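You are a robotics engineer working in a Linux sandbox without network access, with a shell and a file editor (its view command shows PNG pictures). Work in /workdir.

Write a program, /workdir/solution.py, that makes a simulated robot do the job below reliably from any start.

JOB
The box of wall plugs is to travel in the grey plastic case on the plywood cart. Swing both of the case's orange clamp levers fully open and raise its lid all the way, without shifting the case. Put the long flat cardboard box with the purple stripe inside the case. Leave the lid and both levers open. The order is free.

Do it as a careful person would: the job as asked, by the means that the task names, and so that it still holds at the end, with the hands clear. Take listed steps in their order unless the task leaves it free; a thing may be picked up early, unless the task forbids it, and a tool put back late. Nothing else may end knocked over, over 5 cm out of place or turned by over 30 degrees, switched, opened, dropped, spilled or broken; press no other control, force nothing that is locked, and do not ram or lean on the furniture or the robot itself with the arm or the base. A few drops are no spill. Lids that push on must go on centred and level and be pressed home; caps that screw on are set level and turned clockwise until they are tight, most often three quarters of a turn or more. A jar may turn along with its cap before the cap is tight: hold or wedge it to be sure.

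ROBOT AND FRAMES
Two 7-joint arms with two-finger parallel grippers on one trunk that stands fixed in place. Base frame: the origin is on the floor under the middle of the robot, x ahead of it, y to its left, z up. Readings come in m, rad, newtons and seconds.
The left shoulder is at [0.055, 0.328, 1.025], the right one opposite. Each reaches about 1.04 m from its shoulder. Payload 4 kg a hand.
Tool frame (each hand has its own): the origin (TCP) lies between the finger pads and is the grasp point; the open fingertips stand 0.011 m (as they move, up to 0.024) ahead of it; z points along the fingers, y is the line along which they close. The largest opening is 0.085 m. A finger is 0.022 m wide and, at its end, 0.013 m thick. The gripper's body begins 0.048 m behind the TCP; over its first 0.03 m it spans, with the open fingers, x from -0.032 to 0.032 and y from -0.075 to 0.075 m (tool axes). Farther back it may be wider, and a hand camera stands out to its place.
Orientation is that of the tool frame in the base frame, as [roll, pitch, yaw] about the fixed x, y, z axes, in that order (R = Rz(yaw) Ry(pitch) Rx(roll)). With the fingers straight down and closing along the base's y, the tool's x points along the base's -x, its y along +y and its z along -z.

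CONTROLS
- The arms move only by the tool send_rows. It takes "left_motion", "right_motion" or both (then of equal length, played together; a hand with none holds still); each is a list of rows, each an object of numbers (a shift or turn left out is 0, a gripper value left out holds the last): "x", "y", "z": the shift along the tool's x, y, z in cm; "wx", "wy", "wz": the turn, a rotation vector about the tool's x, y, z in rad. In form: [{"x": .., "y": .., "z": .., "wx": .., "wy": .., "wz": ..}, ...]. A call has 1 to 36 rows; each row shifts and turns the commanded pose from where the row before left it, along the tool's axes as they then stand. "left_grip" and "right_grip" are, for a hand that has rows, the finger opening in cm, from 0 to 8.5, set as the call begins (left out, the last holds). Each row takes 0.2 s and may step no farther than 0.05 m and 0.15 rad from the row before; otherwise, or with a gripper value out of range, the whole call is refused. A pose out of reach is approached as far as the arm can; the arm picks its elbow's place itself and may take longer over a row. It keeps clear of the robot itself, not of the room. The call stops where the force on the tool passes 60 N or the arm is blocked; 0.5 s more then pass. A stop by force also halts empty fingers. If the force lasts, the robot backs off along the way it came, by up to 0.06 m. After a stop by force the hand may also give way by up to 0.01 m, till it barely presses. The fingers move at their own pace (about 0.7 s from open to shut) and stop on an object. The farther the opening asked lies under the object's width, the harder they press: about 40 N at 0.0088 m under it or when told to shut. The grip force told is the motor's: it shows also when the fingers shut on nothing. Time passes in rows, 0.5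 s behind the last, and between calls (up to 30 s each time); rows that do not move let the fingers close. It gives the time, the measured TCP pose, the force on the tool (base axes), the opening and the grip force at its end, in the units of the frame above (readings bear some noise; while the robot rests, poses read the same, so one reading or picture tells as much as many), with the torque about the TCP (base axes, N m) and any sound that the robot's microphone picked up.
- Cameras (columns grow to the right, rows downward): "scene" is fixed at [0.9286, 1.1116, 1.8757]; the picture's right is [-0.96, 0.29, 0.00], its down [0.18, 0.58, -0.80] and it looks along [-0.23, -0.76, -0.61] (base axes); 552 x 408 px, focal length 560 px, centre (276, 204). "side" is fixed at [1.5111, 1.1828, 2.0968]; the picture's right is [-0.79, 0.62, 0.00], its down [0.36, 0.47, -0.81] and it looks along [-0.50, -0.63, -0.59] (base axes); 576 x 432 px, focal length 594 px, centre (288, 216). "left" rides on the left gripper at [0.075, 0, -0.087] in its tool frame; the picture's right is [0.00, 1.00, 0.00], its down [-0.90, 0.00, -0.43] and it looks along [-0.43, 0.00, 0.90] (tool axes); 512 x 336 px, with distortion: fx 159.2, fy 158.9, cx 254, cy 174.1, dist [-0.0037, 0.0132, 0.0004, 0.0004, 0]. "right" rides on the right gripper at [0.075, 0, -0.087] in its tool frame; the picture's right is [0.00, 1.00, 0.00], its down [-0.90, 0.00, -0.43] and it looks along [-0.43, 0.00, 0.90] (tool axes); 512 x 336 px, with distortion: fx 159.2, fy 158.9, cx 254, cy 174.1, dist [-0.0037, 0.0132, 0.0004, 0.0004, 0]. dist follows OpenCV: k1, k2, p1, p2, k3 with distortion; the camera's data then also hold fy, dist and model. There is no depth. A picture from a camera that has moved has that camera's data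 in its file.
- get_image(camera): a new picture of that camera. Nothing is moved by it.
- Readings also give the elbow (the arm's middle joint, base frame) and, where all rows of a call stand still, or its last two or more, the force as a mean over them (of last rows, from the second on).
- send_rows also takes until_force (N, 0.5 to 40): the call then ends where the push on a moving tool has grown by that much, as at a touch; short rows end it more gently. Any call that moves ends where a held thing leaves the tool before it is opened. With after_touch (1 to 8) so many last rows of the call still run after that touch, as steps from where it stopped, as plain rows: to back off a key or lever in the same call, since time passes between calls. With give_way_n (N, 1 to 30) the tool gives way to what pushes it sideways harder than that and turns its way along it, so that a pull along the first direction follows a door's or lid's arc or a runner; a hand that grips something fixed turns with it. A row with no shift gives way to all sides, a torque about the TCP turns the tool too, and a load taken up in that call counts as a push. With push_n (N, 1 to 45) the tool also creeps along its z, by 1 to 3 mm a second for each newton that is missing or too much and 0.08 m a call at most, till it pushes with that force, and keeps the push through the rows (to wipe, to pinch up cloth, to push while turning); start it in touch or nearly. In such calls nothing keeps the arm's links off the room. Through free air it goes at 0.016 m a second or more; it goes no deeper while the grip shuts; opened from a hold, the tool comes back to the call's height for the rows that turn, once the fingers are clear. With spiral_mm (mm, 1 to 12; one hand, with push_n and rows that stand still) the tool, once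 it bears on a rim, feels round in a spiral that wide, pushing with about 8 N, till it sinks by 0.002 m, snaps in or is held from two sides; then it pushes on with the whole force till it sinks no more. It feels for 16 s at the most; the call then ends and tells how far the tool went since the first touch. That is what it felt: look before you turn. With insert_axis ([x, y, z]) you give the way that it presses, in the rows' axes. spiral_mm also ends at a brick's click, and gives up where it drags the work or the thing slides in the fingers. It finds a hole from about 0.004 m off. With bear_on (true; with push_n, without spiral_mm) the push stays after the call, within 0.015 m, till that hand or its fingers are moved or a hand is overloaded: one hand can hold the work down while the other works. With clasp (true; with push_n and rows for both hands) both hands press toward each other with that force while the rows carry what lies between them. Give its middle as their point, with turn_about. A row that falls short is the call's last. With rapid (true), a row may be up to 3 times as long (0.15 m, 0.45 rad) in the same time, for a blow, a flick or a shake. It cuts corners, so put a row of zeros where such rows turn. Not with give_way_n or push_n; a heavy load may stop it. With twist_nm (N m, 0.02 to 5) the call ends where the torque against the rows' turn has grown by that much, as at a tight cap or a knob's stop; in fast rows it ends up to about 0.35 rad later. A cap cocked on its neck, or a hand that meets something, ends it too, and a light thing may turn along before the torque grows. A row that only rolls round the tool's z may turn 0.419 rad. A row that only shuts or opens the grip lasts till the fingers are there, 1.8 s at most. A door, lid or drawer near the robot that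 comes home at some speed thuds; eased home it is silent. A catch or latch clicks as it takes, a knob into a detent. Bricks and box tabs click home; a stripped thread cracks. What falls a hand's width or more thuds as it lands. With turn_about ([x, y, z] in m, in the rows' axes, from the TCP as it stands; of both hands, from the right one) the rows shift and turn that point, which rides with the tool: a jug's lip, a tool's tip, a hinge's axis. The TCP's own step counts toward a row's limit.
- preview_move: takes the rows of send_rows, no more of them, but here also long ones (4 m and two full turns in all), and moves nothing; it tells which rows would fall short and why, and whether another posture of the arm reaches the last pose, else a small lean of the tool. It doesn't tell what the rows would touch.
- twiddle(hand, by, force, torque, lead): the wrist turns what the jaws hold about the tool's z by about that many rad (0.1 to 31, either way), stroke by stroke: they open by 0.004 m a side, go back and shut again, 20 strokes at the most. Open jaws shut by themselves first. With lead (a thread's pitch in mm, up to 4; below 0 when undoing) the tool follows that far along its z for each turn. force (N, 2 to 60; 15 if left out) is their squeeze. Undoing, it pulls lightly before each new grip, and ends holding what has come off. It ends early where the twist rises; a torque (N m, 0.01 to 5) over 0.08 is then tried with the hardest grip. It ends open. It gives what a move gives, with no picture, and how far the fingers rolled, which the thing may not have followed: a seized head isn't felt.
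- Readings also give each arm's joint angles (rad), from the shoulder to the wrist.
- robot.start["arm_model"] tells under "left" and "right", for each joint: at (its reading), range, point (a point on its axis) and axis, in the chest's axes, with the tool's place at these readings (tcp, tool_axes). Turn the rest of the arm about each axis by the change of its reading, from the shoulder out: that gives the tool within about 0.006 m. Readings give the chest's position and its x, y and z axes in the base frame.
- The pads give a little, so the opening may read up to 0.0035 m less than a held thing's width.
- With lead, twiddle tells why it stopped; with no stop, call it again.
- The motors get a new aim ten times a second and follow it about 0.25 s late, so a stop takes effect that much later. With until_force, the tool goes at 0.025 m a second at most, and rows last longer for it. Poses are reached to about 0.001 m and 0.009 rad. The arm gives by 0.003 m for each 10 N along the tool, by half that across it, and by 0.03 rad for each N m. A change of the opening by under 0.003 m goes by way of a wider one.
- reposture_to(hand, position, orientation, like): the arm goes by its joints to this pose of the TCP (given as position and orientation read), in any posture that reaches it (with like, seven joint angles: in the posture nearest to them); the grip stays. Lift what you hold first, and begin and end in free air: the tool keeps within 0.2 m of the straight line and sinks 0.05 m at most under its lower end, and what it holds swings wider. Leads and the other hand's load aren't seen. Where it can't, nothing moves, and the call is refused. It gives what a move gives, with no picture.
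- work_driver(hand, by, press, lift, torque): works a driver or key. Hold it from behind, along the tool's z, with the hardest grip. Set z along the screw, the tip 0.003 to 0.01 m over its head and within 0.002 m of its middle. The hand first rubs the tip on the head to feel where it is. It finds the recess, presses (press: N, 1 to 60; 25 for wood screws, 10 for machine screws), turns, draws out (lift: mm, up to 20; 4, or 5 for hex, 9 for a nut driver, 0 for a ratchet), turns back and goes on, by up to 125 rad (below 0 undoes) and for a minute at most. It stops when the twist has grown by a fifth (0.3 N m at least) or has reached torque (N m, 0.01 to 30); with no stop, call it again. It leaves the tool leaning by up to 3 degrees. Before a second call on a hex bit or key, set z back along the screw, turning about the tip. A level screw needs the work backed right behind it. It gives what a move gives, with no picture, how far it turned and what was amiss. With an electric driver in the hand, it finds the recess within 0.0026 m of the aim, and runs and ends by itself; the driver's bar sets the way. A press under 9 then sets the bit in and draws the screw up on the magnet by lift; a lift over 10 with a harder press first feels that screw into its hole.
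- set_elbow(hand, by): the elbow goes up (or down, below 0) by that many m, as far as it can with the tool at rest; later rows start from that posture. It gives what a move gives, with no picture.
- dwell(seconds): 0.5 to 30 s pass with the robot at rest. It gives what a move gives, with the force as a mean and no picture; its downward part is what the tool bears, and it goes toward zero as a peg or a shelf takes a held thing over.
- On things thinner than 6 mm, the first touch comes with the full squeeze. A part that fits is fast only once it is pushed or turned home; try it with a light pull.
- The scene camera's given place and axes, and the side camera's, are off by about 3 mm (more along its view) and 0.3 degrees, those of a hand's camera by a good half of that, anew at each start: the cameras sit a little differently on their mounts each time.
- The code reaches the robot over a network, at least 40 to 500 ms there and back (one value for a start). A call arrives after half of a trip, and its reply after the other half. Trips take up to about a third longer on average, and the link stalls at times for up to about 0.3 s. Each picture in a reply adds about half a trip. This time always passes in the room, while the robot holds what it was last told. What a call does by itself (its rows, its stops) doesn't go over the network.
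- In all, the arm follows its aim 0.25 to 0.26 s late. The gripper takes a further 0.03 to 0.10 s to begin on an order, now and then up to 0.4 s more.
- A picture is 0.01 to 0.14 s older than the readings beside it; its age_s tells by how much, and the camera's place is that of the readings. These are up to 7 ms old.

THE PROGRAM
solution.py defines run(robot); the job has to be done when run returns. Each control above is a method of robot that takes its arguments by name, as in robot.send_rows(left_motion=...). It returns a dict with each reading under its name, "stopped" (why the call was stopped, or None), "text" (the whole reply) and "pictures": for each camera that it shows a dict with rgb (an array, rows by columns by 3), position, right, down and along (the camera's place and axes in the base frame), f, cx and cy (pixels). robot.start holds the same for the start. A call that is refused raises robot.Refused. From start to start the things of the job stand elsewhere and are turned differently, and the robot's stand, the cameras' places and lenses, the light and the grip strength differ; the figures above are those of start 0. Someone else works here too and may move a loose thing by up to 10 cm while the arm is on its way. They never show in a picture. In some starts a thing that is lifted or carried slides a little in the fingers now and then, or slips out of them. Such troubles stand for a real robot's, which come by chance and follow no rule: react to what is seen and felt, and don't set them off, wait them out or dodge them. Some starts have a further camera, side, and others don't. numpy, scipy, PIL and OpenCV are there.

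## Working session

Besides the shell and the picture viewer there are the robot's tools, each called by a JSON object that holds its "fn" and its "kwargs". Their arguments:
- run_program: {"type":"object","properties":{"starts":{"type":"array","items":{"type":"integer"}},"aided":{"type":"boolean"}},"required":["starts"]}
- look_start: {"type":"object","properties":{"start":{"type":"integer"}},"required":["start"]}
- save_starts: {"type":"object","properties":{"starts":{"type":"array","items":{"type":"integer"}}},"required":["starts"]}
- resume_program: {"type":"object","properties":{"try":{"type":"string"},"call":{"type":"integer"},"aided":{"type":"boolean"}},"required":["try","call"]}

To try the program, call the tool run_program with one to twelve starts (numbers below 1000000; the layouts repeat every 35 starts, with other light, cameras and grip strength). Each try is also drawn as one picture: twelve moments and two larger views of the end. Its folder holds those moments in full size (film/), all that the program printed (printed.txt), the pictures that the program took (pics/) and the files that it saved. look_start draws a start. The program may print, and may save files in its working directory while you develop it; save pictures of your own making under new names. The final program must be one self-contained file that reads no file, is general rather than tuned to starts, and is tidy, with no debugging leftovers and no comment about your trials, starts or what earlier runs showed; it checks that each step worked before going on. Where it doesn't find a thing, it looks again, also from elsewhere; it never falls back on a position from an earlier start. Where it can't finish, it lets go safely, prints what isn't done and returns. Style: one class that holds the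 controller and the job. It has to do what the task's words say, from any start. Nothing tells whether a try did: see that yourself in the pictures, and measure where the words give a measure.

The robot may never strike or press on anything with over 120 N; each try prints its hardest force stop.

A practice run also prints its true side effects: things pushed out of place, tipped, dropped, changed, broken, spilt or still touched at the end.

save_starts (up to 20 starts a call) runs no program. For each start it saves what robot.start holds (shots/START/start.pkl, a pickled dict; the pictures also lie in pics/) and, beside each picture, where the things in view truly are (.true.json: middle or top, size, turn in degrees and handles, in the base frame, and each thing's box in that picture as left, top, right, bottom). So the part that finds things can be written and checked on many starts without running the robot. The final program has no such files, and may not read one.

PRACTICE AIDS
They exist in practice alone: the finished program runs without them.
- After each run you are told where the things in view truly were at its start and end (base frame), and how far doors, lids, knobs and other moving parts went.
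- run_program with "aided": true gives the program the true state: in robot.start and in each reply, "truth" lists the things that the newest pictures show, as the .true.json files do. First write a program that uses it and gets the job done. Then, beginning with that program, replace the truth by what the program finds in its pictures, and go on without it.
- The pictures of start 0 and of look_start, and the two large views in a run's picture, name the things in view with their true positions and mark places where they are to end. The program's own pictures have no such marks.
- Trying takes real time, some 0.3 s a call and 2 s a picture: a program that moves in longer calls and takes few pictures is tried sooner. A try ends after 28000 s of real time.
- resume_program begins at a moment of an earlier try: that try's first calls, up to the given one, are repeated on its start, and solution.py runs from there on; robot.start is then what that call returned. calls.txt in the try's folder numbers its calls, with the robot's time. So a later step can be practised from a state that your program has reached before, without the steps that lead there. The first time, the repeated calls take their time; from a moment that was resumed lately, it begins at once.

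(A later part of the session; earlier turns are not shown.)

View /tmp/s.png

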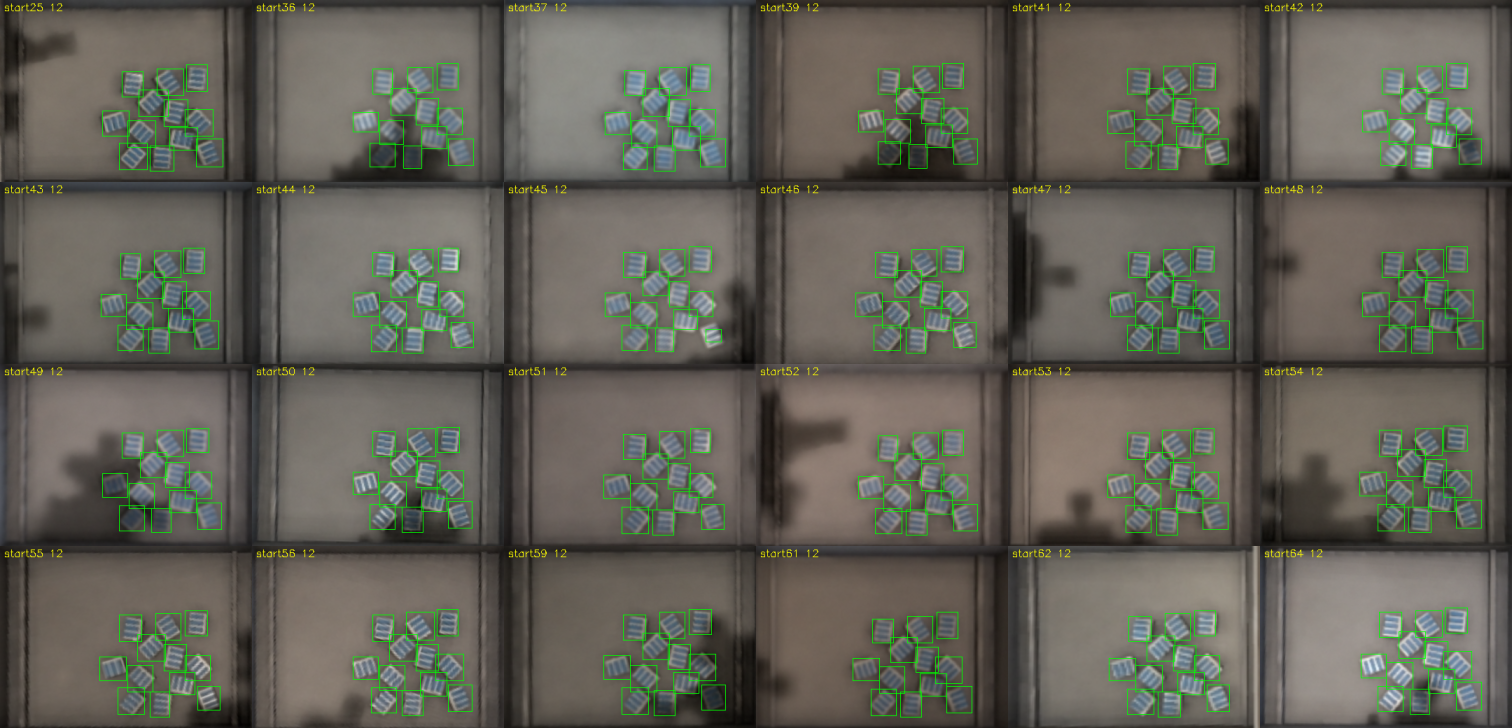

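```bash
cd /workdir && wc -l src/*.py && cat src/10_geometry.py src/20_plans.py
```

```text
  271 src/10_geometry.py
  177 src/20_plans.py
  140 src/25_boxplans.py
  133 src/30_vision.py
  147 src/35_boxvision.py
  478 src/40_job.py
 1346 total
"""Swing the case's two levers open, raise its lid and put the box of wall plugs inside.

Poses are 4x4 matrices. A block (a cuboid) is the 4x4 matrix that maps the cube [-1, 1]^3 onto it.
The case's frame lies on the bench under the case's middle: x to its front, y along its hinge, z up.
"""
import itertools

import cv2
import numpy as np
from scipy import ndimage
from scipy.spatial.transform import Rotation

X, Y, Z = np.eye(3)
CUBE = np.array(list(itertools.product((-1.0, 1.0), repeat=3)))
RANDOM = np.random.default_rng(0)


# ---------------------------------------------------------------- poses and blocks

def unit(v):
    return v / np.maximum(np.linalg.norm(v, axis=-1, keepdims=True), 1e-12)


def pose(position=(0, 0, 0), axes=np.eye(3)):
    position = np.asarray(position, float)
    out = np.zeros(np.broadcast_shapes(position.shape[:-1], axes.shape[:-2]) + (4, 4))
    out[..., :3, :3], out[..., :3, 3], out[..., 3, 3] = axes, position, 1
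    return out


def spin(vector):
    """Rotation matrices of rotation vectors."""
    vector = np.asarray(vector, float)
    return Rotation.from_rotvec(vector.reshape(-1, 3)).as_matrix().reshape(vector.shape + (3,))


def swing(pivot, axis, degrees):
    """The motion that turns about an axis through a pivot."""
    return pose(pivot, spin(np.radians(degrees)[..., None] * axis)) @ pose(-pivot)


def shifted(choice):
    """Poses from shifts along x, y, z and turns in degrees about z, y and x, as far as these are given."""
    full = np.zeros(choice.shape[:-1] + (6,))
    full[..., :choice.shape[-1]] = choice
    return pose(full[..., :3], spin(np.radians(full[..., :2:-1])))


def place(frame, points):
    return points @ frame[..., :3, :3].swapaxes(-1, -2) + frame[..., None, :3, 3]


def block(x, y, z):
    low, high = np.array([x, y, z], float).T
    return pose((low + high) / 2, np.diag(np.abs(high - low) / 2))


def grown(blocks, margin):
    out = np.array(blocks)
    out[..., :3, :3] *= 1 + margin / np.linalg.norm(out[..., :3, :3], axis=-2, keepdims=True)
    return out


def blend(start, end, shares):
    """Poses on the straight way between two poses; the shares of the way become the last index."""
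    turn = end[..., :3, :3] @ start[..., :3, :3].swapaxes(-1, -2)
    turn = Rotation.from_matrix(turn.reshape(-1, 3, 3)).as_rotvec().reshape(turn.shape[:-2] + (1, 3))
    shares = np.asarray(shares)[:, None]
    position = start[..., None, :3, 3] * (1 - shares) + end[..., None, :3, 3] * shares
    return pose(position, spin(turn * shares) @ start[..., None, :3, :3])


def apart(a, b):
    """Distance and angle between two poses."""
    cosine = (np.sum(a[..., :3, :3] * b[..., :3, :3], axis=(-1, -2)) - 1) / 2
    return np.linalg.norm(a[..., :3, 3] - b[..., :3, 3], axis=-1), np.arccos(np.clip(cosine, -1, 1))


def subdivide(start, goals, step, angle):
    """The way from a pose through the goals, in steps no longer than given."""
    out = []
    for goal in goals:
        distance, turn = apart(start, goal)
        count = max(1, int(np.ceil(max(distance / step, turn / angle))))
        out.extend(blend(start, goal, np.arange(1, count + 1) / count))
        start = goal
    return np.array(out)


def shadows(a, b):
    """The axes that may part two blocks, with the blocks' offset and joint half width along each."""
    a, b = np.broadcast_arrays(a.astype(np.float32), b.astype(np.float32))
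    edges = np.concatenate([a[..., :3, :3], b[..., :3, :3]], -1)
    ways = unit(edges.swapaxes(-1, -2))
    across = np.cross(ways[..., :3, None, :], ways[..., None, 3:, :]).reshape(ways.shape[:-2] + (9, 3))
    across = np.where(np.abs(across).sum(-1, keepdims=True) < 1e-3, ways[..., :1, :], across)
    axes = np.concatenate([ways, unit(across)], -2)
    return axes, (axes @ (b - a)[..., :3, 3:])[..., 0], np.abs(axes @ edges).sum(-1)


def clearance(moving, fixed, far=0.08):
    """The least gap, up to far, between two sets of blocks (last index); below 0 where they overlap."""
    a, b = np.broadcast_arrays(moving[..., :, None, :, :], fixed[..., None, :, :, :])
    half = np.linalg.norm(fixed[..., :3, :3], axis=-2)
    middle = (moving[..., :, None, None, :3, 3] - fixed[..., None, :, None, :3, 3]) @ (
        fixed[..., :3, :3] / half[..., None, :])[..., None, :, :, :]
    radius = np.linalg.norm(moving[..., :3, :3], axis=(-1, -2))[..., None]
    near = np.linalg.norm(np.maximum(np.abs(middle[..., 0, :]) - half[..., None, :, :], 0), axis=-1) - radius < far
    gaps = np.full(near.shape, far)
    _, offset, width = shadows(a[near], b[near])
    gaps[near] = np.minimum((np.abs(offset) - width).max(-1), far)
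    return gaps.min((-1, -2))


def travel(moving, fixed, way):
    """How far a set of blocks goes along a way till it meets another (inf: never), and the contact's normal."""
    axes, offset, width = shadows(moving[..., :, None, :, :], fixed[..., None, :, :, :])
    rate = (axes * np.asarray(way)[..., None, None, None, :]).sum(-1)
    rate = np.where(np.abs(rate) < 1e-6, 1e-6, rate)
    enter, leave = offset / rate - width / np.abs(rate), offset / rate + width / np.abs(rate)
    normal = np.take_along_axis(axes, enter.argmax(-1)[..., None, None], -2)[..., 0, :]
    first = np.where(enter.max(-1) <= leave.min(-1), enter.max(-1), np.inf)
    first, normal = first.reshape(first.shape[:-2] + (-1,)), normal.reshape(first.shape[:-2] + (-1, 3))
    return first.min(-1), np.take_along_axis(normal, first.argmin(-1)[..., None, None], -2)[..., 0, :]


def search(score, bounds, tries=600, rounds=12):
    """The best parameters within bounds and their score: the best of random samples, bred on."""
    low, high = np.array(bounds, float).T
    samples = RANDOM.uniform(low, high, (tries, len(low)))
    values = np.concatenate([score(part) for part in np.array_split(samples, 1 + tries // 200)])
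    for count in np.geomspace(32, 8, rounds).astype(int):
        kept = np.argsort(-values)[:count]
        samples, values = samples[kept], values[kept]
        parent, a, b = samples[RANDOM.integers(count, size=(3, 64))]
        step = (a - b) * RANDOM.uniform(0, 0.8, (64, 1)) + RANDOM.normal(size=a.shape) * (high - low) * count / 1200
        fresh = np.clip(parent + step, low, high)
        samples, values = np.vstack([samples, fresh]), np.concatenate([values, score(fresh)])
    return samples[values.argmax()], values.max()


def merit(margin, enough):
    """Score of a margin: 0 with enough, -1 with none, and falling fast below that."""
    lack = np.clip(1 - margin / enough, 0, 30)
    return -np.where(lack < 1, lack ** 2, 25 * lack - 24)


# ---------------------------------------------------------------- the things of the job

BENCH = pose(0.88 * Z)
HALF_TURN = pose(axes=spin(np.pi * Z))

BODY = block((-0.13, 0.13), (-0.18, 0.18), (0, 0.085))
FLOOR = 0.005
BOTTOM = block((-0.13, 0.13), (-0.18, 0.18), (-0.1, FLOOR))
WALLS = np.array([block((s * 0.125, s * 0.13), (-0.18, 0.18), (0, 0.085)) for s in (-1, 1)]
                 + [block((-0.13, 0.13), (s * 0.175, s * 0.18), (0, 0.085)) for s in (-1, 1)])
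LID_TOP, LID_FRONT = 0.11, 0.13
LID = block((-0.13, 0.13), (-0.18, 0.18), (0.085, LID_TOP))
TAB = block((0.13, 0.144), (-0.05, 0.05), (0.097, 0.105))
HINGE = np.array([-0.134, 0, 0.097])
LID_OPEN = 105.0
LEVER_LENGTH = 0.0525
LEVER = block((-0.005, 0.005), (-0.018, 0.018), (-0.003, LEVER_LENGTH))     # about its pivot
PIVOTS = np.array([[0.137, -0.108, 0.055], [0.137, 0.108, 0.055]])
LEVER_FREE, LEVER_DRAGGED, LEVER_OPEN = 30.0, 40.0, 80.0

# Other things may stand anywhere round the case and its open levers, up to this height.
CLUTTER = (-0.5, 0.21)
SURROUNDINGS = np.array([block((0.19, 3), (-3, 3), CLUTTER), block((-3, -0.16), (-3, 3), CLUTTER),
                         block((-3, 3), (0.21, 3), CLUTTER), block((-3, 3), (-3, -0.21), CLUTTER)])

PLUG_BOX = block((-0.0875, 0.0875), (-0.025, 0.025), (-0.021, 0.021))
ON_ITS_SIDE = block((-0.0875, 0.0875), (-0.021, 0.021), (-0.025, 0.025))


def lid_frame(degrees):
    return swing(HINGE, -Y, np.asarray(degrees, float))


def lever_frame(index, degrees):
    return pose(PIVOTS[index], spin(np.radians(degrees)[..., None] * Y))


def case_blocks(lid, levers):
    """The case with its lid and levers at these angles: lid, tab, levers, walls and floor."""
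    lid = lid_frame(lid)[..., None, :, :] @ np.array([LID, TAB])
    rest = np.array([lever_frame(index, angle) @ LEVER for index, angle in enumerate(levers)] + [*WALLS, BOTTOM])
    return np.concatenate([lid, np.broadcast_to(rest, lid.shape[:-3] + rest.shape)], -3)


# ---------------------------------------------------------------- the robot

HANDS = ('left', 'right')
OTHER = dict(zip(HANDS, HANDS[::-1]))
SHOULDERS = {'left': np.array([0.06, 0.335, 1.025]), 'right': np.array([0.06, -0.335, 1.025])}
JOINT_SIGNS = {'left': np.ones(7), 'right': np.array([-1, 1, -1, 1, -1, 1, -1])}
FULL_OPENING, HOOK_OPENING = 0.085, 0.075
GRIP_DEPTH, RELEASE = 0.011, 0.016      # of the TCP under the box's top; how much wider the fingers open to let go
SQUEEZE = 0.0055            # the opening asked for lies this far under the box's width: card bears no full grip
HOLDING = 2.0               # the least grip force of a hold
HOVER = 0.014               # of the fingers over a lever
BEARING = [0.008, 0.0075, 0.006, 0.004, 0.002]      # how far the aim lies under the lever's top along the drag
CAMERA = pose((0.075, 0, -0.087), unit(np.array([[0, 1, 0], [-0.9, 0, -0.43], [-0.43, 0, 0.9]])).T)
UPPER_ARM, FOREARM, HAND_LENGTH = 0.4208, 0.3143, 0.3095
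AT_REST = np.array([0, -0.18, 0, 1.41, 0, 1.1, 0])      # joint angles with the hand drawn back and high
FINGERS = 4                 # the first blocks of the hand are the two pads and their backs


def fingertip(opening):
    """How far the fingertips stand ahead of the TCP."""
    return np.sqrt(0.0575 ** 2 - (opening / 2 - 0.0055) ** 2) - 0.0343


def hand_blocks(opening):
    """The hand in the tool frame: pads, finger backs, knuckles, links, palm, body, plug, cameras and wrist."""
    half, tip = opening / 2, fingertip(opening)
    knuckle = -0.033 + 2.4 * (tip - fingertip(FULL_OPENING))
    slant = np.arcsin((half - 0.0055) / 0.0575)
    finger = [block((-0.011, 0.011), (half, half + 0.0075), (tip - 0.0375, tip)),
              block((-0.009, 0.009), (half + 0.0075, half + 0.0135), (tip - 0.045, tip - 0.005)),
              block((-0.007, 0.007), (half + 0.012, half + 0.036), (-0.07, knuckle)),
              pose([0, 0.0127, -0.079], spin(-slant * X)) @ block((-0.0195, 0.0195), (-0.006, 0.006), (0, 0.064))]
    fingers = [pose(axes=np.diag([side, side, 1])) @ part for part in finger for side in (-1, 1)]
    return np.array(fingers + [block((-0.02, 0.02), (-0.03, 0.03), (-0.07, -0.05)),
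                               block((-0.032, 0.032), (-0.04, 0.04), (-0.145, -0.062)),
                               block((-0.054, -0.03), (-0.022, 0.022), (-0.125, -0.083)),
                               block((0.03, 0.1), (-0.02, 0.02), (-0.13, -0.083)),
                               block((0.03, 0.09), (-0.047, 0.047), (-0.2, -0.145)),
                               block((-0.038, 0.038), (-0.038, 0.038), (-0.31, -0.145))])


def aimed(shoulder, target, angles):
    """Tool axes: from pointing at the target with the camera on top, dipped, veered and rolled by three angles."""
    ahead = unit((target - shoulder) * [1, 1, 0])
    level = np.stack([np.broadcast_to(Z, ahead.shape), np.cross(ahead, Z), ahead], -1)
    dip, veer, roll = np.moveaxis(np.radians(angles), -1, 0)[..., None]
    return level @ spin(-dip * Y + veer * X) @ spin(roll * Z)


def arm_shape(shoulder, tools):
    """With the elbow up, at these tool poses: the reach to spare (m), the arm's two links and its joint angles."""
    wrist = tools[..., :3, 3] - HAND_LENGTH * tools[..., :3, 2]
    span = np.linalg.norm(wrist - shoulder, axis=-1, keepdims=True)
    along = (wrist - shoulder) / span
    side = unit(np.cross(along, Z))
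    foot = np.clip((span ** 2 + UPPER_ARM ** 2 - FOREARM ** 2) / (2 * span), 0, UPPER_ARM)
    elbow = shoulder + along * foot + np.cross(side, along) * np.sqrt(UPPER_ARM ** 2 - foot ** 2)
    links, leans = [], []
    for a, b, length in ((shoulder, elbow, UPPER_ARM), (elbow, wrist, FOREARM)):
        way = unit(b - a)
        axes = np.stack([np.cross(side, way), side, way], -1)
        links.append(pose((a + b) / 2, axes * [0.045, 0.055, length / 2 + 0.03]))
        leans.append(np.arctan2(axes[..., 2, 0], way[..., 2]))
    hand = axes.swapaxes(-1, -2) @ tools[..., :3, :3]
    joints = np.stack([-np.arctan2(along[..., 1], along[..., 0]), leans[0], 0 * leans[0], leans[1] - leans[0],
                       np.arctan2(-hand[..., 1, 2], -hand[..., 0, 2]), np.arccos(np.clip(hand[..., 2, 2], -1, 1)),
                       np.arctan2(-hand[..., 2, 1], hand[..., 2, 0])], -1)
    rolls = np.abs(np.unwrap(joints[..., [4, 6]], axis=-2)).max(-1)
    spare = np.minimum.reduce([UPPER_ARM + FOREARM - 0.004 - span[..., 0], span[..., 0] - 0.27,
                               0.2 * (1.98 - joints[..., 5]), 0.1 * (2.85 - rolls)])
    return spare, np.stack(links, -3), joints


def arm_pose(shoulder, joints):
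    """The tool poses at these joint angles, with the elbow up."""
    q = np.moveaxis(joints, -1, 0)[..., None]
    upper = spin(-q[0] * Z) @ spin(q[1] * Y)
    fore = upper @ spin(q[3] * Y)
    axes = fore @ spin((q[4] + np.pi) * Z) @ spin(-q[5] * Y) @ spin(q[6] * Z)
    return pose(shoulder + UPPER_ARM * upper[..., 2] + FOREARM * fore[..., 2] + HAND_LENGTH * axes[..., 2], axes)


# ---------------------------------------------------------------- plans, all in the case's frame

def leading(blocks, way, softness):
    """The foremost spot of a set of blocks along a way, as a mean of its corners, and how far they reach."""
    corners = place(blocks, CUBE).reshape(blocks.shape[:-3] + (-1, 3))
    reach = corners @ way
    weight = np.exp((reach - reach.max(-1, keepdims=True)) / softness)[..., None]
    return (corners * weight).sum(-2) / weight.sum(-2), reach.max(-1)


def arm_merit(shoulder, path, hand, lid):
    """Score of tool poses for reach, for the arm's room beside the lid and for keeping over the things round about."""
    spare, links, joints = arm_shape(shoulder, path)
    parts = np.concatenate([path[..., None, :, :] @ hand, links], -3)
    beside = clearance(links, (lid_frame(lid) @ LID)[..., None, :, :], 0.05)
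    near = clearance(parts[..., 2:-3, :, :], SURROUNDINGS, 0.0)
    far = clearance(parts[..., [-3, -1], None, :, :], SURROUNDINGS, 0.03).min(-2) - 0.03
    return (merit(spare.min(-1), 0.04) + merit(beside.min(-1), 0.05) + 10 * near.min(-1)
            + far @ [20, 50] - 0.05 * (joints[..., [4, 6]] ** 2).sum(-1).max(-1))


LEVER_GRIPS = [(25, 88), (-50, 50), (-110, 110), (-0.006, 0.006)]


def lever_merit(shoulder, path, index, angles, levers, lid):
    """Score of poses of the shut hand at a lever, which stands at these angles, for room and reach."""
    hand = hand_blocks(0)
    parts = path[:, :, None] @ hand
    others = np.delete(case_blocks(lid, levers), 2 + index, 0)
    own = (lever_frame(index, angles) @ LEVER)[:, None]
    gap = np.minimum(clearance(parts[:, :, FINGERS:], others, 0.012), clearance(parts[:, :, FINGERS:], own, 0.012))
    overhang = leading(parts[:, -1, :2 * FINGERS], X, 1)[1] - 0.195
    return (merit(gap.min(1) + 0.002, 0.012) + arm_merit(shoulder, path[:, [0, -1]], hand, lid) - 40 * overhang
            + merit(clearance(parts[:, angles > 20, :FINGERS], others, 0.006).min(1), 0.006))


def plan_drag(shoulder, index, levers, lid):
    """The shut fingers bear on the lever's top and drag it out by friction. Gives the score and the tool poses."""
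    angles = np.linspace(levers[index], LEVER_DRAGGED, 5)
    frames = lever_frame(index, angles)
    top = frames @ pose(LEVER_LENGTH * Z)

    def lay_out(choice):
        axes = aimed(shoulder, PIVOTS[index], choice[:, :3])
        tips = pose(axes=axes)[:, None] @ hand_blocks(0)[:FINGERS]
        lowest, depth = leading(tips, -Z, 0.0015)
        first = (top[0, :3, 3] + choice[:, 3:] * Y - lowest) * [1, 1, 0] + (top[0, 2, 3] + depth[:, None]) * Z
        free, _ = travel(pose(first + 0.05 * X)[:, None] @ tips, (pose(0.002 * X) @ LID)[None], -X)
        first[:, 0] += np.maximum(0.05 - free, 0)
        held = place(top, np.clip(first + lowest - top[0, :3, 3], -0.005, 0.005) * X).swapaxes(0, 1)
        over = first[:, None] + held - held[:, :1] + 0.02 * Z
        fall, face = travel(pose(over)[:, :, None] @ tips[:, None], (frames @ LEVER)[:, None], -Z)
        return pose(over - np.minimum(fall, 0.05)[..., None] * Z, axes[:, None]), np.abs(face[:, 0, 2])

    def score(choice):
        path, square = lay_out(choice)
        return merit(square - 0.9, 0.1) + lever_merit(shoulder, path[:, ::4], index, angles[::4], levers, lid)

    choice, value = search(score, LEVER_GRIPS, 400)
    return value, lay_out(choice[None])[0][0]


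def plan_push(shoulder, index, levers, lid):
    """The shut fingers get behind the lever and push it down. Gives the score and the tool poses."""
    angles = np.r_[np.linspace(np.clip(levers[index] - 8, 30, 60), 72, 5), 76, 80, 84]

    def lay_out(choice):
        axes = aimed(shoulder, PIVOTS[index], choice[:, :3])
        tips = pose(axes=axes)[:, None] @ hand_blocks(0)[:FINGERS]
        places, square = [], []
        for frame in lever_frame(index, angles):
            way = frame[:3, 0]
            spot, _ = leading(tips, unit(way - 0.6 * frame[:3, 2]), 0.0015)
            behind = place(frame, np.array([[-0.025, 0, LEVER_LENGTH - 0.0065]])) + choice[:, 3:] * Y - spot
            gap, face = travel(pose(behind)[:, None] @ tips, (frame @ LEVER)[None], way)
            places.append(behind + np.minimum(gap, 0.05)[:, None] * way)
            square.append(np.abs(face @ way))
        return pose(np.stack(places, 1), axes[:, None]), np.min(square[:6], 0)

    def score(choice):
        path, square = lay_out(choice)
        return merit(square - 0.7, 0.3) + lever_merit(shoulder, path[:, [0, 2, 5]], index, angles[[0, 2, 5]], levers, lid)

    choice, value = search(score, LEVER_GRIPS, 400)
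    return value, lay_out(choice[None])[0][0]


def hook_entry(tool, angle):
    """From under the tab of the lid at this angle, the pose a little lower and clear of the tab."""
    return pose(lid_frame(angle)[:3, :3] @ [0.02, 0, -0.006]) @ tool


def plan_hook(shoulder, start, levers):
    """One finger of the open hand goes under the lid's tab and follows its arc from the start angle to the stop.

    Gives the score and the tool poses along the arc.
    """
    hand = hand_blocks(HOOK_OPENING)

    def lay_out(choice, angles):
        lids = lid_frame(angles)
        risen = np.sin(np.radians(np.minimum(angles, 90)))[:, None]
        axes = aimed(shoulder, (lids @ TAB)[:, :3, 3], choice[:, None, :3] + risen * choice[:, None, 3:6])
        lower = (aimed(shoulder, TAB[:3, 3], choice[:, :3])[:, 2, 1] < 0).astype(int)
        axes = lids[:, :3, :3].swapaxes(-1, -2) @ axes
        finger = pose(axes=axes)[:, :, None] @ hand[np.stack([lower, lower + 2], 1)][:, None]
        spot, reach = leading(finger, -X, 0.004)
        below = np.stack([LID_FRONT + 0.0035 + reach, choice[:, 6:] - spot[..., 1], 0.03 - spot[..., 2]], -1)
        rise, face = travel(pose(below)[:, :, None] @ finger, TAB[None], Z)
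        _, outer = travel(pose(below + 0.005 * X)[:, :, None] @ finger, TAB[None], Z)
        square = np.minimum(np.abs(face[..., 2]), np.abs(outer[..., 2])).min(1)
        return lids @ pose(below + np.minimum(rise, 0.1)[..., None] * Z, axes), merit(square - 0.55, 0.4)

    def score(choice):
        angles = start + (LID_OPEN - start) * np.array([0, 0.14, 0.33, 0.57, 0.8, 1])
        path, contact = lay_out(choice, angles)
        parts, case = path[:, :, None] @ hand, case_blocks(angles, levers)
        gap = clearance(parts[:, :, FINGERS:], case, 0.01).min(1)
        tips = clearance(parts[:, :, :FINGERS], np.delete(case, 1, 1), 0.003).min(1)
        path[:, 0] = hook_entry(path[:, 0], start)
        return 2 * contact + merit(gap + 0.001, 0.01) + merit(tips, 0.003) + arm_merit(shoulder, path, hand, angles)

    bounds = [(10, 50), (-70, 70), (-130, 130), (-50, 10), (-40, 40), (-40, 40), (-0.043, 0.043)]
    choice, value = search(score, bounds, 800, 20)
    angles = np.r_[np.linspace(start, 98, 29), 100, 101.5, 102.5, LID_OPEN + 2.5]
    return value, lay_out(choice[None], angles)[0][0]


WAY_ROOM = 0.025


def plan_way(shoulder, case, start, goal, hand, fixed):
    """A way between two tool poses: up and back from each, and between these by the joints, bent as needed.

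    Gives by how much it lacks the room wanted beside the fixed blocks, and the tool poses.
    """
    shoulder = place(np.linalg.inv(case), shoulder[None])[0]
    rest = AT_REST + np.arctan2(case[1, 0], case[0, 0]) * np.eye(7)[0]
    legs = np.array([0.2, 0.55, 1])

    def lay_out(choice, count):
        ends = [pose(end[:3, 3] + up[:, None] * Z - back[:, None] * end[:3, 2], end[:3, :3])
                for end, up, back in ((start, *choice.T[:2]), (goal, *choice.T[2:4]))]
        first, last = (arm_shape(shoulder, end[:, None])[2] for end in ends)
        for joints in (first, last):
            joints[..., 0] -= 2 * np.pi * np.round((joints[..., 0] - rest[0]) / (2 * np.pi))
        shares = np.arange(1, count)[:, None] / count
        joints = first + (last - first) * shares
        bend = (rest - joints) * [1, 1, 1, 1, 0, 0.5, 0] * choice[:, None, 4:5] + choice[:, None, 5:]
        middle = arm_pose(shoulder, joints + bend * np.sin(np.pi * shares))
        return np.concatenate([blend(start, ends[0], legs), middle, blend(goal, ends[1], legs[::-1])], 1)

    def gaps(path):
        spare, links, _ = arm_shape(shoulder, path)
        parts = np.concatenate([path[..., None, :, :] @ hand, links], -3)
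        return spare, clearance(parts, fixed, 0.04), clearance(np.delete(parts, -2, -3), SURROUNDINGS, 0.05)

    def score(choice):
        path = lay_out(choice, 12)
        spare, gap, over = gaps(path)
        distance, turn = apart(path[:, 1:], path[:, :-1])
        length = np.maximum(distance, 0.2 * turn).sum(1)
        return (merit(spare, 0.02) + 3 * merit(gap, 0.04) + 20 * (over - 0.05)).sum(1) - 4 * length

    ends = np.array([[start], [goal]])
    spare, end_gaps, _ = gaps(ends)
    for freedom, tries, rounds in ((0, 60, 4), (0.3, 400, 12), (0.7, 1000, 24)):
        bounds = [(0, 0.25), (0, 0.2)] * 2 + [(0, 1), *np.outer([1, 1, 0, 1, 1.5, 1.5, 1.5], [-freedom, freedom])]
        path = np.concatenate([lay_out(search(score, bounds, tries, rounds)[0][None], 12)[0], [goal]])
        steps = subdivide(path[0], path[1:], 0.02, 0.1)
        reach, gap, _ = gaps(steps)
        lack = (np.minimum((end_gaps - 0.003 + 0.15 * apart(ends, steps)[0]).min(0), WAY_ROOM) - gap).max()
        if lack < 0 and reach.min() > min(0, spare.min() - 0.002):
            break
    return lack, path
```

```bash
cd /workdir && cat src/40_job.py
```

```text
# ---------------------------------------------------------------- the controller and the job

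ATTEMPTS = 10
LOOKOUTS = grid((0.8, 0.5), (0.3, 0, -0.3), 1.0).reshape(-1, 3)


class Job:
    """Each step checks its outcome and raises RuntimeError where it failed; the job then looks afresh and goes on."""

    def __init__(self, robot):
        self.robot = robot
        self.readings = robot.start
        self.fixed_cameras = [camera for camera in robot.start['pictures'] if camera not in HANDS]
        self.aim = {hand: self.tool(hand) for hand in HANDS}
        self.opening = {hand: FULL_OPENING for hand in HANDS}
        self.postured, self.at_work = set(), None
        self.heard = ''
        self.case = pose(-X) @ BENCH        # out of the way until it is found
        self.lid, self.levers = 0.0, [0.0, 0.0]
        self.contents = None
        self.box, self.shape = None, PLUG_BOX       # the box's pose where it was last known to be
        self.holder, self.grasp = None, None        # the hand that holds the box, and its pose in the box's frame
        self.first_hold = None                      # that grasp as the fingers closed, and their camera's view then
        self.way_up = None                          # the box's poses up from a place where it can be set down
        self.stowed = False

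    # ---- moving

    def tool(self, hand):
        axes = Rotation.from_euler('xyz', self.readings[f'{hand}_orientation']).as_matrix()
        return pose(self.readings[f'{hand}_position'], axes)

    def in_case(self, poses):
        return np.linalg.inv(self.case) @ poses

    def shoulder(self, hand):
        """The shoulder in the case's frame."""
        return self.in_case(pose(SHOULDERS[hand]))[:3, 3]

    def case_shape(self):
        return case_blocks(self.lid, self.levers)

    def hand_shape(self, hand):
        blocks = hand_blocks(self.opening[hand])
        return np.concatenate([[np.linalg.inv(self.grasp) @ self.shape], blocks]) if hand == self.holder else blocks

    def arm_links(self, hand):
        return arm_shape(SHOULDERS[hand], self.aim[hand][None])[1][0]

    def rows(self, hand, path):
        steps = np.linalg.inv(np.concatenate([[self.aim[hand]], path[:-1]])) @ path
        numbers = np.hstack([100 * steps[:, :3, 3], Rotation.from_matrix(steps[:, :3, :3]).as_rotvec()])
        return [dict(zip(('x', 'y', 'z', 'wx', 'wy', 'wz'), row)) for row in numbers.tolist()]

    def move(self, hand, goals, step=0.045, opening=None, touch=None):
        """Goes through the poses. Tells whether a touch of the given force ended the way."""
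        options = {} if touch is None else {'until_force': touch}
        if opening is not None:
            options[f'{hand}_grip'], self.opening[hand] = 100 * opening, opening
        path = subdivide(self.aim[hand], goals, step, 0.14)
        for part in np.array_split(path, -(-len(path) // 36)):
            self.readings = self.robot.send_rows(**{f'{hand}_motion': self.rows(hand, part)}, **options)
            self.heard += ' '.join(line for line in self.readings['text'].splitlines() if line.startswith('heard'))
            distance, turn = apart(self.tool(hand), part[-1])
            stopped = self.readings['stopped'] or (distance > 0.012 or turn > 0.06) and 'it fell short'
            self.aim[hand] = self.tool(hand) if stopped else part[-1]
            if self.holder and not self.holds(self.holder):
                self.let_go()
                raise RuntimeError('the box slipped out of the fingers')
            if stopped and (touch is None or not self.readings['stopped']):
                raise RuntimeError(f'the {hand} hand was stopped: {stopped}')
            if stopped:
                return True
        return False

    def grip(self, hand, opening):
        self.move(hand, [self.aim[hand]], opening=opening)

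    def obstacles(self, hand):
        """The case and the other arm, in the case's frame."""
        other = OTHER[hand]
        arm = np.concatenate([self.aim[other] @ self.hand_shape(other), self.arm_links(other)])
        return np.concatenate([self.case_shape(), self.in_case(arm)])

    def way(self, hand, goal):
        start, goal = self.in_case(np.array([self.aim[hand], goal]))
        lack, path = plan_way(SHOULDERS[hand], self.case, start, goal, self.hand_shape(hand), self.obstacles(hand))
        if lack > WAY_ROOM / 2:
            raise RuntimeError(f'there is no clear way for the {hand} hand')
        return self.case @ path

    def reposture(self, hand, like):
        """At rest, takes up the posture that the plans count on, with the wrist turned as for the given pose."""
        joints = AT_REST.copy()
        joints[[4, 6]] = arm_shape(SHOULDERS[hand], like[None])[2][0, [4, 6]]
        goal = arm_pose(SHOULDERS[hand], joints)
        self.readings = self.robot.reposture_to(
            hand=hand, position=goal[:3, 3].tolist(), like=(joints * JOINT_SIGNS[hand]).tolist(),
            orientation=Rotation.from_matrix(goal[:3, :3]).as_euler('xyz').tolist())
        self.aim[hand] = self.tool(hand)
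        self.postured.add(hand)

    def rest(self, hand):
        goal = arm_pose(SHOULDERS[hand], AT_REST)
        if hand in self.postured and hand != self.holder and apart(self.aim[hand], goal)[0] > 0.01:
            self.move(hand, self.way(hand, goal))

    def reaches(self, hand, path):
        picks = np.unique(np.linspace(0, len(path) - 1, 36).round().astype(int))
        return 'short' not in self.robot.preview_move(**{f'{hand}_motion': self.rows(hand, path[picks])})['text']

    def go(self, hand, task, opening=None):
        """Brings the hand to the first pose of a task, in a posture that gets through all of it."""
        self.rest(OTHER[hand])
        self.at_work = hand
        if opening is not None:
            self.opening[hand] = opening
        if hand not in self.postured:
            self.move(hand, [pose(0.12 * Z) @ self.aim[hand]], opening=opening)
            self.reposture(hand, task[0])
        path = self.way(hand, task[0])
        if hand != self.holder and not self.reaches(hand, np.concatenate([path, task])):
            self.rest(hand)
            self.reposture(hand, task[0])
            path = self.way(hand, task[0])
        self.move(hand, path, opening=opening)

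    def best_hand(self, plan):
        """The free hand for which a plan, made from its name, scores best; the score; the plan."""
        plans = {hand: plan(hand) for hand in HANDS if hand != self.holder}
        hand = max(plans, key=lambda hand: plans[hand][0] + (hand == self.at_work))
        return (hand, *plans[hand])

    # ---- looking

    def view(self, camera):
        """A new picture, in the base frame."""
        hiding = [self.case @ grown(self.case_shape()[:int(self.lid > 0)], -0.004)]
        for hand in HANDS:
            blocks = np.concatenate([hand_blocks(self.opening[hand]), hand_blocks(FULL_OPENING)[FINGERS:2 * FINGERS]])
            hiding += [grown(self.aim[hand] @ blocks, 0.004), self.arm_links(hand)]
        return view_of(self.robot.get_image(camera=camera)['pictures'][camera], np.concatenate(hiding))

    def look(self, points, hand=None, rolls=(-60, 60)):
        """A view from a hand that is brought over the points, which are given in the case's frame."""
        def plan(hand):
            return plan_look(self.shoulder(hand), points, self.hand_shape(hand), self.case_shape(), self.lid, rolls)

        hand, _, tool = self.best_hand(plan) if hand is None else (hand, *plan(hand))
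        self.go(hand, self.case @ tool[None])
        return self.view(hand)

    def scout(self, *spots):
        """Views of the bench, in its frame: from the fixed cameras, then from a hand over one spot after another."""
        for camera in self.fixed_cameras:
            yield within(BENCH, self.view(camera))
        for spot in (*spots, *LOOKOUTS):
            yield within(BENCH, self.look(place(self.in_case(pose(spot)), CUBE * [0.1, 0.1, 0])))

    def survey(self):
        """Finds the case, and how its lid and levers stand."""
        for hand in HANDS:
            self.rest(hand)
        for view in self.scout():
            likeness, guess = spot_case(view)
            if likeness > 0.6 and self.measure_case(BENCH @ guess):
                return
            if likeness <= 0.6 and self.lid > 0 and self.measure_lid(within(np.linalg.inv(BENCH) @ self.case, view)):
                return
        raise RuntimeError('the case is not to be seen')

    def measure_case(self, guess):
        """Measures the shut case from two views, between which the camera turns half round, and finds its front."""
        self.case, self.lid = guess, 0.0
        hand = min(HANDS, key=lambda hand: np.linalg.norm(self.shoulder(hand)))
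        corners = CUBE[1::2] * [0.12, 0.14, LID_TOP]
        views = [within(guess, self.look(corners, hand, rolls)) for rolls in ((-100, -70), (70, 100))]
        matches, motions = zip(*[fit_edges(view, LID_EDGES, 0.025) for view in views])
        if min(matches) < 0.42 or apart(*motions)[0] > 0.02:
            return False
        motion = settle(np.array(motions), [view['eye'] for view in views])
        sides = [motion, motion @ HALF_TURN]
        seen = [[lever_angle([within(side, view) for view in views], index, 0) for index in (0, 1)] for side in sides]
        missing = [angles.count(None) for angles in seen]
        if missing[0] == missing[1]:
            return False
        self.case = guess @ sides[np.argmin(missing)]
        for index, angle in enumerate(seen[np.argmin(missing)]):
            if angle is not None:
                self.note_lever(index, angle)
        return True

    def measure_lid(self, view):
        """Tells whether the view shows the case in its place with the lid up, and notes how far that stands open."""
        match, motion = fit_edges(view, RIM_EDGES, 0.012)
        angle = lid_angle(within(motion, view))
        if match < 0.45 or angle is None:
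            return False
        if self.lid < LID_OPEN:
            self.lid = LID_OPEN if angle > LID_OPEN - 2 else angle - 2
        return True

    def note_lever(self, index, angle):
        """A lever counts as fully open once it was pushed all the way and no picture denies it."""
        if self.levers[index] < LEVER_OPEN or angle < 66:
            self.levers[index] = 0 if angle < 18 else min(angle, 70)

    def see_lever(self, index):
        for rolls in ((-60, 60), (60, 100), (-100, -60)):
            view = within(self.case, self.look(PIVOTS[index] + (CUBE + X + Z) * 0.03, rolls=rolls))
            angle = lever_angle([view], index, self.lid)
            if angle is not None:
                return self.note_lever(index, angle)
        raise RuntimeError('a lever is not to be seen')

    def check_case(self, hand):
        edges = RIM_EDGES if self.lid else LID_EDGES
        views = (within(self.case, self.view(camera)) for camera in (hand, *self.fixed_cameras))
        if not any(fit_edges(view, edges, 0.01)[0] > 0.45 for view in views):
            raise RuntimeError('the case is no longer where it was')

    # ---- levers and lid

    def drag_lever(self, index):
        hand, _, path = self.best_hand(lambda hand: plan_drag(self.shoulder(hand), index, self.levers, self.lid))
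        path = self.case @ path
        self.go(hand, np.concatenate([pose(HOVER * Z) @ path[:1], path]), opening=0)
        self.check_case(hand)
        self.move(hand, pose(-0.006 * Z) @ path[:1], step=0.004, touch=2.5)
        if self.aim[hand][2, 3] > path[0, 2, 3] + 0.007:
            raise RuntimeError('the fingers met something over the lever')
        self.move(hand, pose(-np.outer(BEARING, Z)) @ path, step=0.005)
        self.move(hand, pose(HOVER * Z) @ path[-1:], step=0.008)
        self.levers[index] = LEVER_DRAGGED
        self.see_lever(index)

    def best_push(self, index, lid):
        return self.best_hand(lambda hand: plan_push(self.shoulder(hand), index, self.levers, lid))

    def push_lever(self, index, hand, path):
        path = self.case @ path
        self.go(hand, np.concatenate([pose(HOVER * Z) @ path[:1], path[:5]]), opening=0)
        self.heard = ''
        if self.move(hand, path[:1], step=0.004, touch=4):
            self.move(hand, pose(HOVER * Z) @ path[:1], step=0.008)
        else:
            self.move(hand, path[1:5], step=0.005)
            for further in path[5:]:
                if 'click' not in self.heard:
                    self.move(hand, [further], step=0.002)
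            self.move(hand, [pose(HOVER * Z) @ path[2]], step=0.01)
            self.levers[index] = LEVER_OPEN
        if 'click' not in self.heard:
            self.see_lever(index)

    def open_lever(self, index):
        """Opens a lever fully; or, where the rest is better reached with the lid up, only till it frees the lid."""
        for _ in range(6):
            if self.levers[index] < LEVER_FREE:
                self.drag_lever(index)
            elif self.levers[index] < LEVER_OPEN:
                hand, value, path = self.best_push(index, self.lid)
                if self.lid == 0 and value < -1 and value < self.best_push(index, LID_OPEN)[1] - 0.8:
                    return
                self.push_lever(index, hand, path)
        if self.levers[index] < LEVER_OPEN:
            raise RuntimeError('a lever does not open')

    def raise_lid(self):
        hand, _, arc = self.best_hand(lambda hand: plan_hook(self.shoulder(hand), self.lid, self.levers))
        entry = self.case @ hook_entry(arc[0], self.lid)
        under = self.case @ pose(lid_frame(self.lid)[:3, :3] @ [0, 0, -0.006]) @ arc[0]
        clear = self.case @ hook_entry(hook_entry(arc[-3], LID_OPEN), LID_OPEN)
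        arc = self.case @ arc
        self.go(hand, np.concatenate([[entry], arc]), opening=HOOK_OPENING)
        self.check_case(hand)
        if self.move(hand, [under], step=0.005, touch=3) or self.move(hand, arc[:2], step=0.005, touch=6):
            self.move(hand, [under, entry], step=0.005)
            raise RuntimeError('the lid does not come up')
        self.lid = 90.0
        self.move(hand, arc[2:-1])
        at_its_stop = self.move(hand, arc[-1:], step=0.0012, touch=1.8)
        self.move(hand, [arc[-3], clear], step=0.01)
        if not at_its_stop:
            raise RuntimeError("the lid's stop was not felt")
        self.lid = LID_OPEN

    def open_case(self):
        order = sorted((0, 1), key=lambda index: min(np.linalg.norm(self.shoulder(hand) - PIVOTS[index]) for hand in HANDS))
        if self.lid < LID_OPEN:
            for index in order:
                self.open_lever(index)
            self.raise_lid()
        for index in order:
            self.open_lever(index)

    # ---- the box

    def look_inside(self):
        view = within(self.case, self.look(CUBE[1::2] * [0.12, 0.17, FLOOR]))
        match, motion = fit_edges(view, RIM_EDGES, 0.012)
        if match < 0.42:
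            raise RuntimeError('the open case is not seen where it was')
        return within(motion, view)

    def find_box(self):
        """Finds the box from afar, and measures it from near by."""
        for view in self.scout(*([] if self.box is None else [self.box[:3, 3], self.case[:3, 3]])):
            likeness, box, shape = spot_box(view)
            if likeness > 0.65:
                near = self.look(place(self.in_case(BENCH @ box) @ shape, CUBE))
                likeness, box, shape = spot_box(within(BENCH, near))
                if likeness > 0.8:
                    self.box, self.shape = BENCH @ box, shape
                    return
        raise RuntimeError('the box is not to be seen')

    def box_is_inside(self):
        corners = place(self.in_case(self.box) @ self.shape, CUBE)
        return (np.abs(corners) < [0.132, 0.182, 0.09]).all()

    def holds(self, hand):
        return self.readings[f'{hand}_grasp_force'] > HOLDING

    def let_go(self):
        self.box, self.holder = self.aim[self.holder] @ np.linalg.inv(self.grasp), None

    def close_on_box(self, hand, grasp):
        """Grips gently: as for the box's wider side first, and only then as for its narrower one."""
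        for shape in (PLUG_BOX, ON_ITS_SIDE):
            self.grip(hand, 2 * shape[1, 1] - SQUEEZE)
            if self.holds(hand):
                self.holder, self.grasp, self.shape = hand, pose((shape - self.shape)[2, 2] * Z) @ grasp, shape
                self.first_hold = self.grasp, within(self.tool(hand) @ np.linalg.inv(self.grasp), self.view(hand))
                return True
        self.grip(hand, FULL_OPENING)
        return False

    def track_box(self):
        """Notes how the box sits in the fingers now."""
        grasp, before = self.first_hold
        likeness, motion = slide_between(before, self.view(self.holder), self.shape)
        if likeness > 0.5:
            self.grasp = np.linalg.inv(motion) @ grasp

    def level_grasp(self):
        """The grasp once the box rests: one that hangs askew between the pads turns level as it is set down."""
        return pose(self.grasp[:3, 3], self.first_hold[0][:3, :3])

    def take(self, hand, approach, grasp):
        if self.move(hand, approach, step=0.005, touch=4) or not self.close_on_box(hand, grasp):
            self.move(hand, approach[:1], step=0.01)
            raise RuntimeError('the fingers did not get round the box')

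    def choose_pick(self):
        """The hand that picks the box up, the box's pose with its x away from that hand's shoulder, and the grasp."""
        box, case = self.in_case(self.box), self.case_shape()
        boxes = {hand: box if (box[:3, 3] - self.shoulder(hand)) @ box[:3, 0] > 0 else box @ HALF_TURN for hand in HANDS}
        hand, offered, offer = self.best_hand(lambda hand: plan_offer(self.shoulder(hand), boxes[hand], self.shape, case))
        alone, grasp = plan_grasp(self.shoulder(hand), self.shape, case, self.contents,
                                  lambda grasps: pick_merit(self.shoulder(hand), boxes[hand], self.shape, grasps, case)[0])
        if alone < offered - 1.5 and alone < offered - 1.5 + self.plan_taking(OTHER[hand], offer)[0]:
            grasp = offer
        return hand, boxes[hand], grasp

    def pick_up(self):
        hand, box, grasp = self.choose_pick()
        for _ in range(3):
            way_up = pick_merit(self.shoulder(hand), box, self.shape, grasp[None], self.case_shape())[1][0]
            self.go(hand, self.case @ way_up[::-1], opening=FULL_OPENING)
            likeness, seen = fit_box(within(self.case, self.view(hand)), box, self.shape, [0.012, 0.012, 0, 0.003, 5])
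            if likeness < 0.8:
                raise RuntimeError('the box is no longer where it was')
            motion, (distance, turn) = seen @ np.linalg.inv(box), apart(seen, box)
            box = seen
            if distance < 0.01 and turn < 0.07:
                break
        way_up = self.case @ motion @ way_up
        self.take(hand, way_up[::-1], grasp)
        self.way_up = way_up @ np.linalg.inv(self.grasp)
        self.move(hand, way_up[1:], step=0.01)
        self.track_box()

    def plan_taking(self, taker, given):
        """The score and the grasp with which a hand takes the box from the other's grasp."""
        value, grasp = plan_grasp(self.shoulder(taker), self.shape, self.case_shape(), self.contents,
                                  lambda grasps: sharing_merit(grasps, HALF_TURN @ given))
        return value, HALF_TURN @ grasp

    def hand_over(self, grasp):
        giver, taker = self.holder, OTHER[self.holder]
        shoulders = np.array([self.shoulder(giver), self.shoulder(taker)])
        self.rest(taker)
        obstacles = self.obstacles(giver), self.case_shape()
        source = self.in_case(self.box)[:3, 3]
        box = self.case @ plan_meeting(shoulders, [self.grasp, grasp], self.shape, obstacles, source)[1]
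        self.go(giver, [box @ self.grasp])
        backs = pose(np.outer([-APPROACH, 0], Z))
        self.go(taker, box @ grasp @ backs, opening=FULL_OPENING)
        self.track_box()
        if sharing_merit(grasp[None], self.grasp)[0] < -0.9:
            raise RuntimeError('the box has slid in the fingers')
        self.take(taker, self.aim[giver] @ np.linalg.inv(self.grasp) @ grasp @ backs, grasp)
        self.grip(giver, FULL_OPENING)
        self.move(giver, self.aim[giver] @ backs[:1], step=0.015)

    def plan_stowing(self):
        """The score of the holder's best place in the case, and the box's way up from there."""
        grasp = self.level_grasp()
        value, way_up = plan_place(self.shoulder(self.holder), self.shape, grasp, self.case_shape(), self.contents)
        return value, self.case @ way_up @ np.linalg.inv(grasp)

    def set_down(self):
        """Brings the box over its place, lowers it till it rests, lets go and rises again."""
        hand = self.holder
        self.go(hand, self.way_up[::-1] @ self.level_grasp())
        self.track_box()
        way_up = self.way_up @ self.level_grasp()
        self.move(hand, [way_up[2], way_up[1], way_up[0], pose(-0.02 * Z) @ way_up[0]], step=0.004, touch=5)
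        self.grasp = self.level_grasp()
        self.let_go()
        self.grip(hand, 2 * self.shape[1, 1] + RELEASE)
        self.move(hand, way_up[1:], step=0.015)

    def stow_box(self):
        if self.contents is None:
            self.contents = case_contents(self.look_inside())
        if self.holder is None:
            self.find_box()
            if self.box_is_inside():
                return
            self.pick_up()
        value, way_up = self.plan_stowing()
        if value < -2:
            other_value, grasp = self.plan_taking(OTHER[self.holder], self.grasp)
            if other_value > value + 1:
                self.hand_over(grasp)
                way_up = self.plan_stowing()[1]
        self.way_up = way_up
        self.set_down()
        likeness, seen = fit_box(self.look_inside(), self.in_case(self.box), self.shape, [0.03, 0.015, 0.015, 0, 8])
        self.box = self.case @ seen
        if likeness < 0.75 or not self.box_is_inside():
            raise RuntimeError('the box is not seen inside the case')

    # ---- the job

    def work(self):
        if self.holder is None:
            self.survey()
            self.open_case()
        self.stow_box()
        self.stowed = True

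    def attempt(self, step, *arguments):
        try:
            step(*arguments)
        except (RuntimeError, self.robot.Refused) as trouble:
            print(f'Trouble: {trouble}.')

    def run(self):
        for _ in range(ATTEMPTS):
            if not self.stowed:
                self.attempt(self.work)
        if self.holder:
            self.attempt(self.set_down)
        for hand in HANDS:
            self.attempt(self.rest, hand)
        left = [text for text, done in (('a lever is not fully open', min(self.levers) == LEVER_OPEN),
                                        ('the lid is not raised all the way', self.lid == LID_OPEN),
                                        ('the box is not in the case', self.stowed)) if not done]
        print(f'Not done: {", ".join(left)}.' if left else 'The box is in the case; the lid and both levers are open.')


def run(robot):
    Job(robot).run()
```

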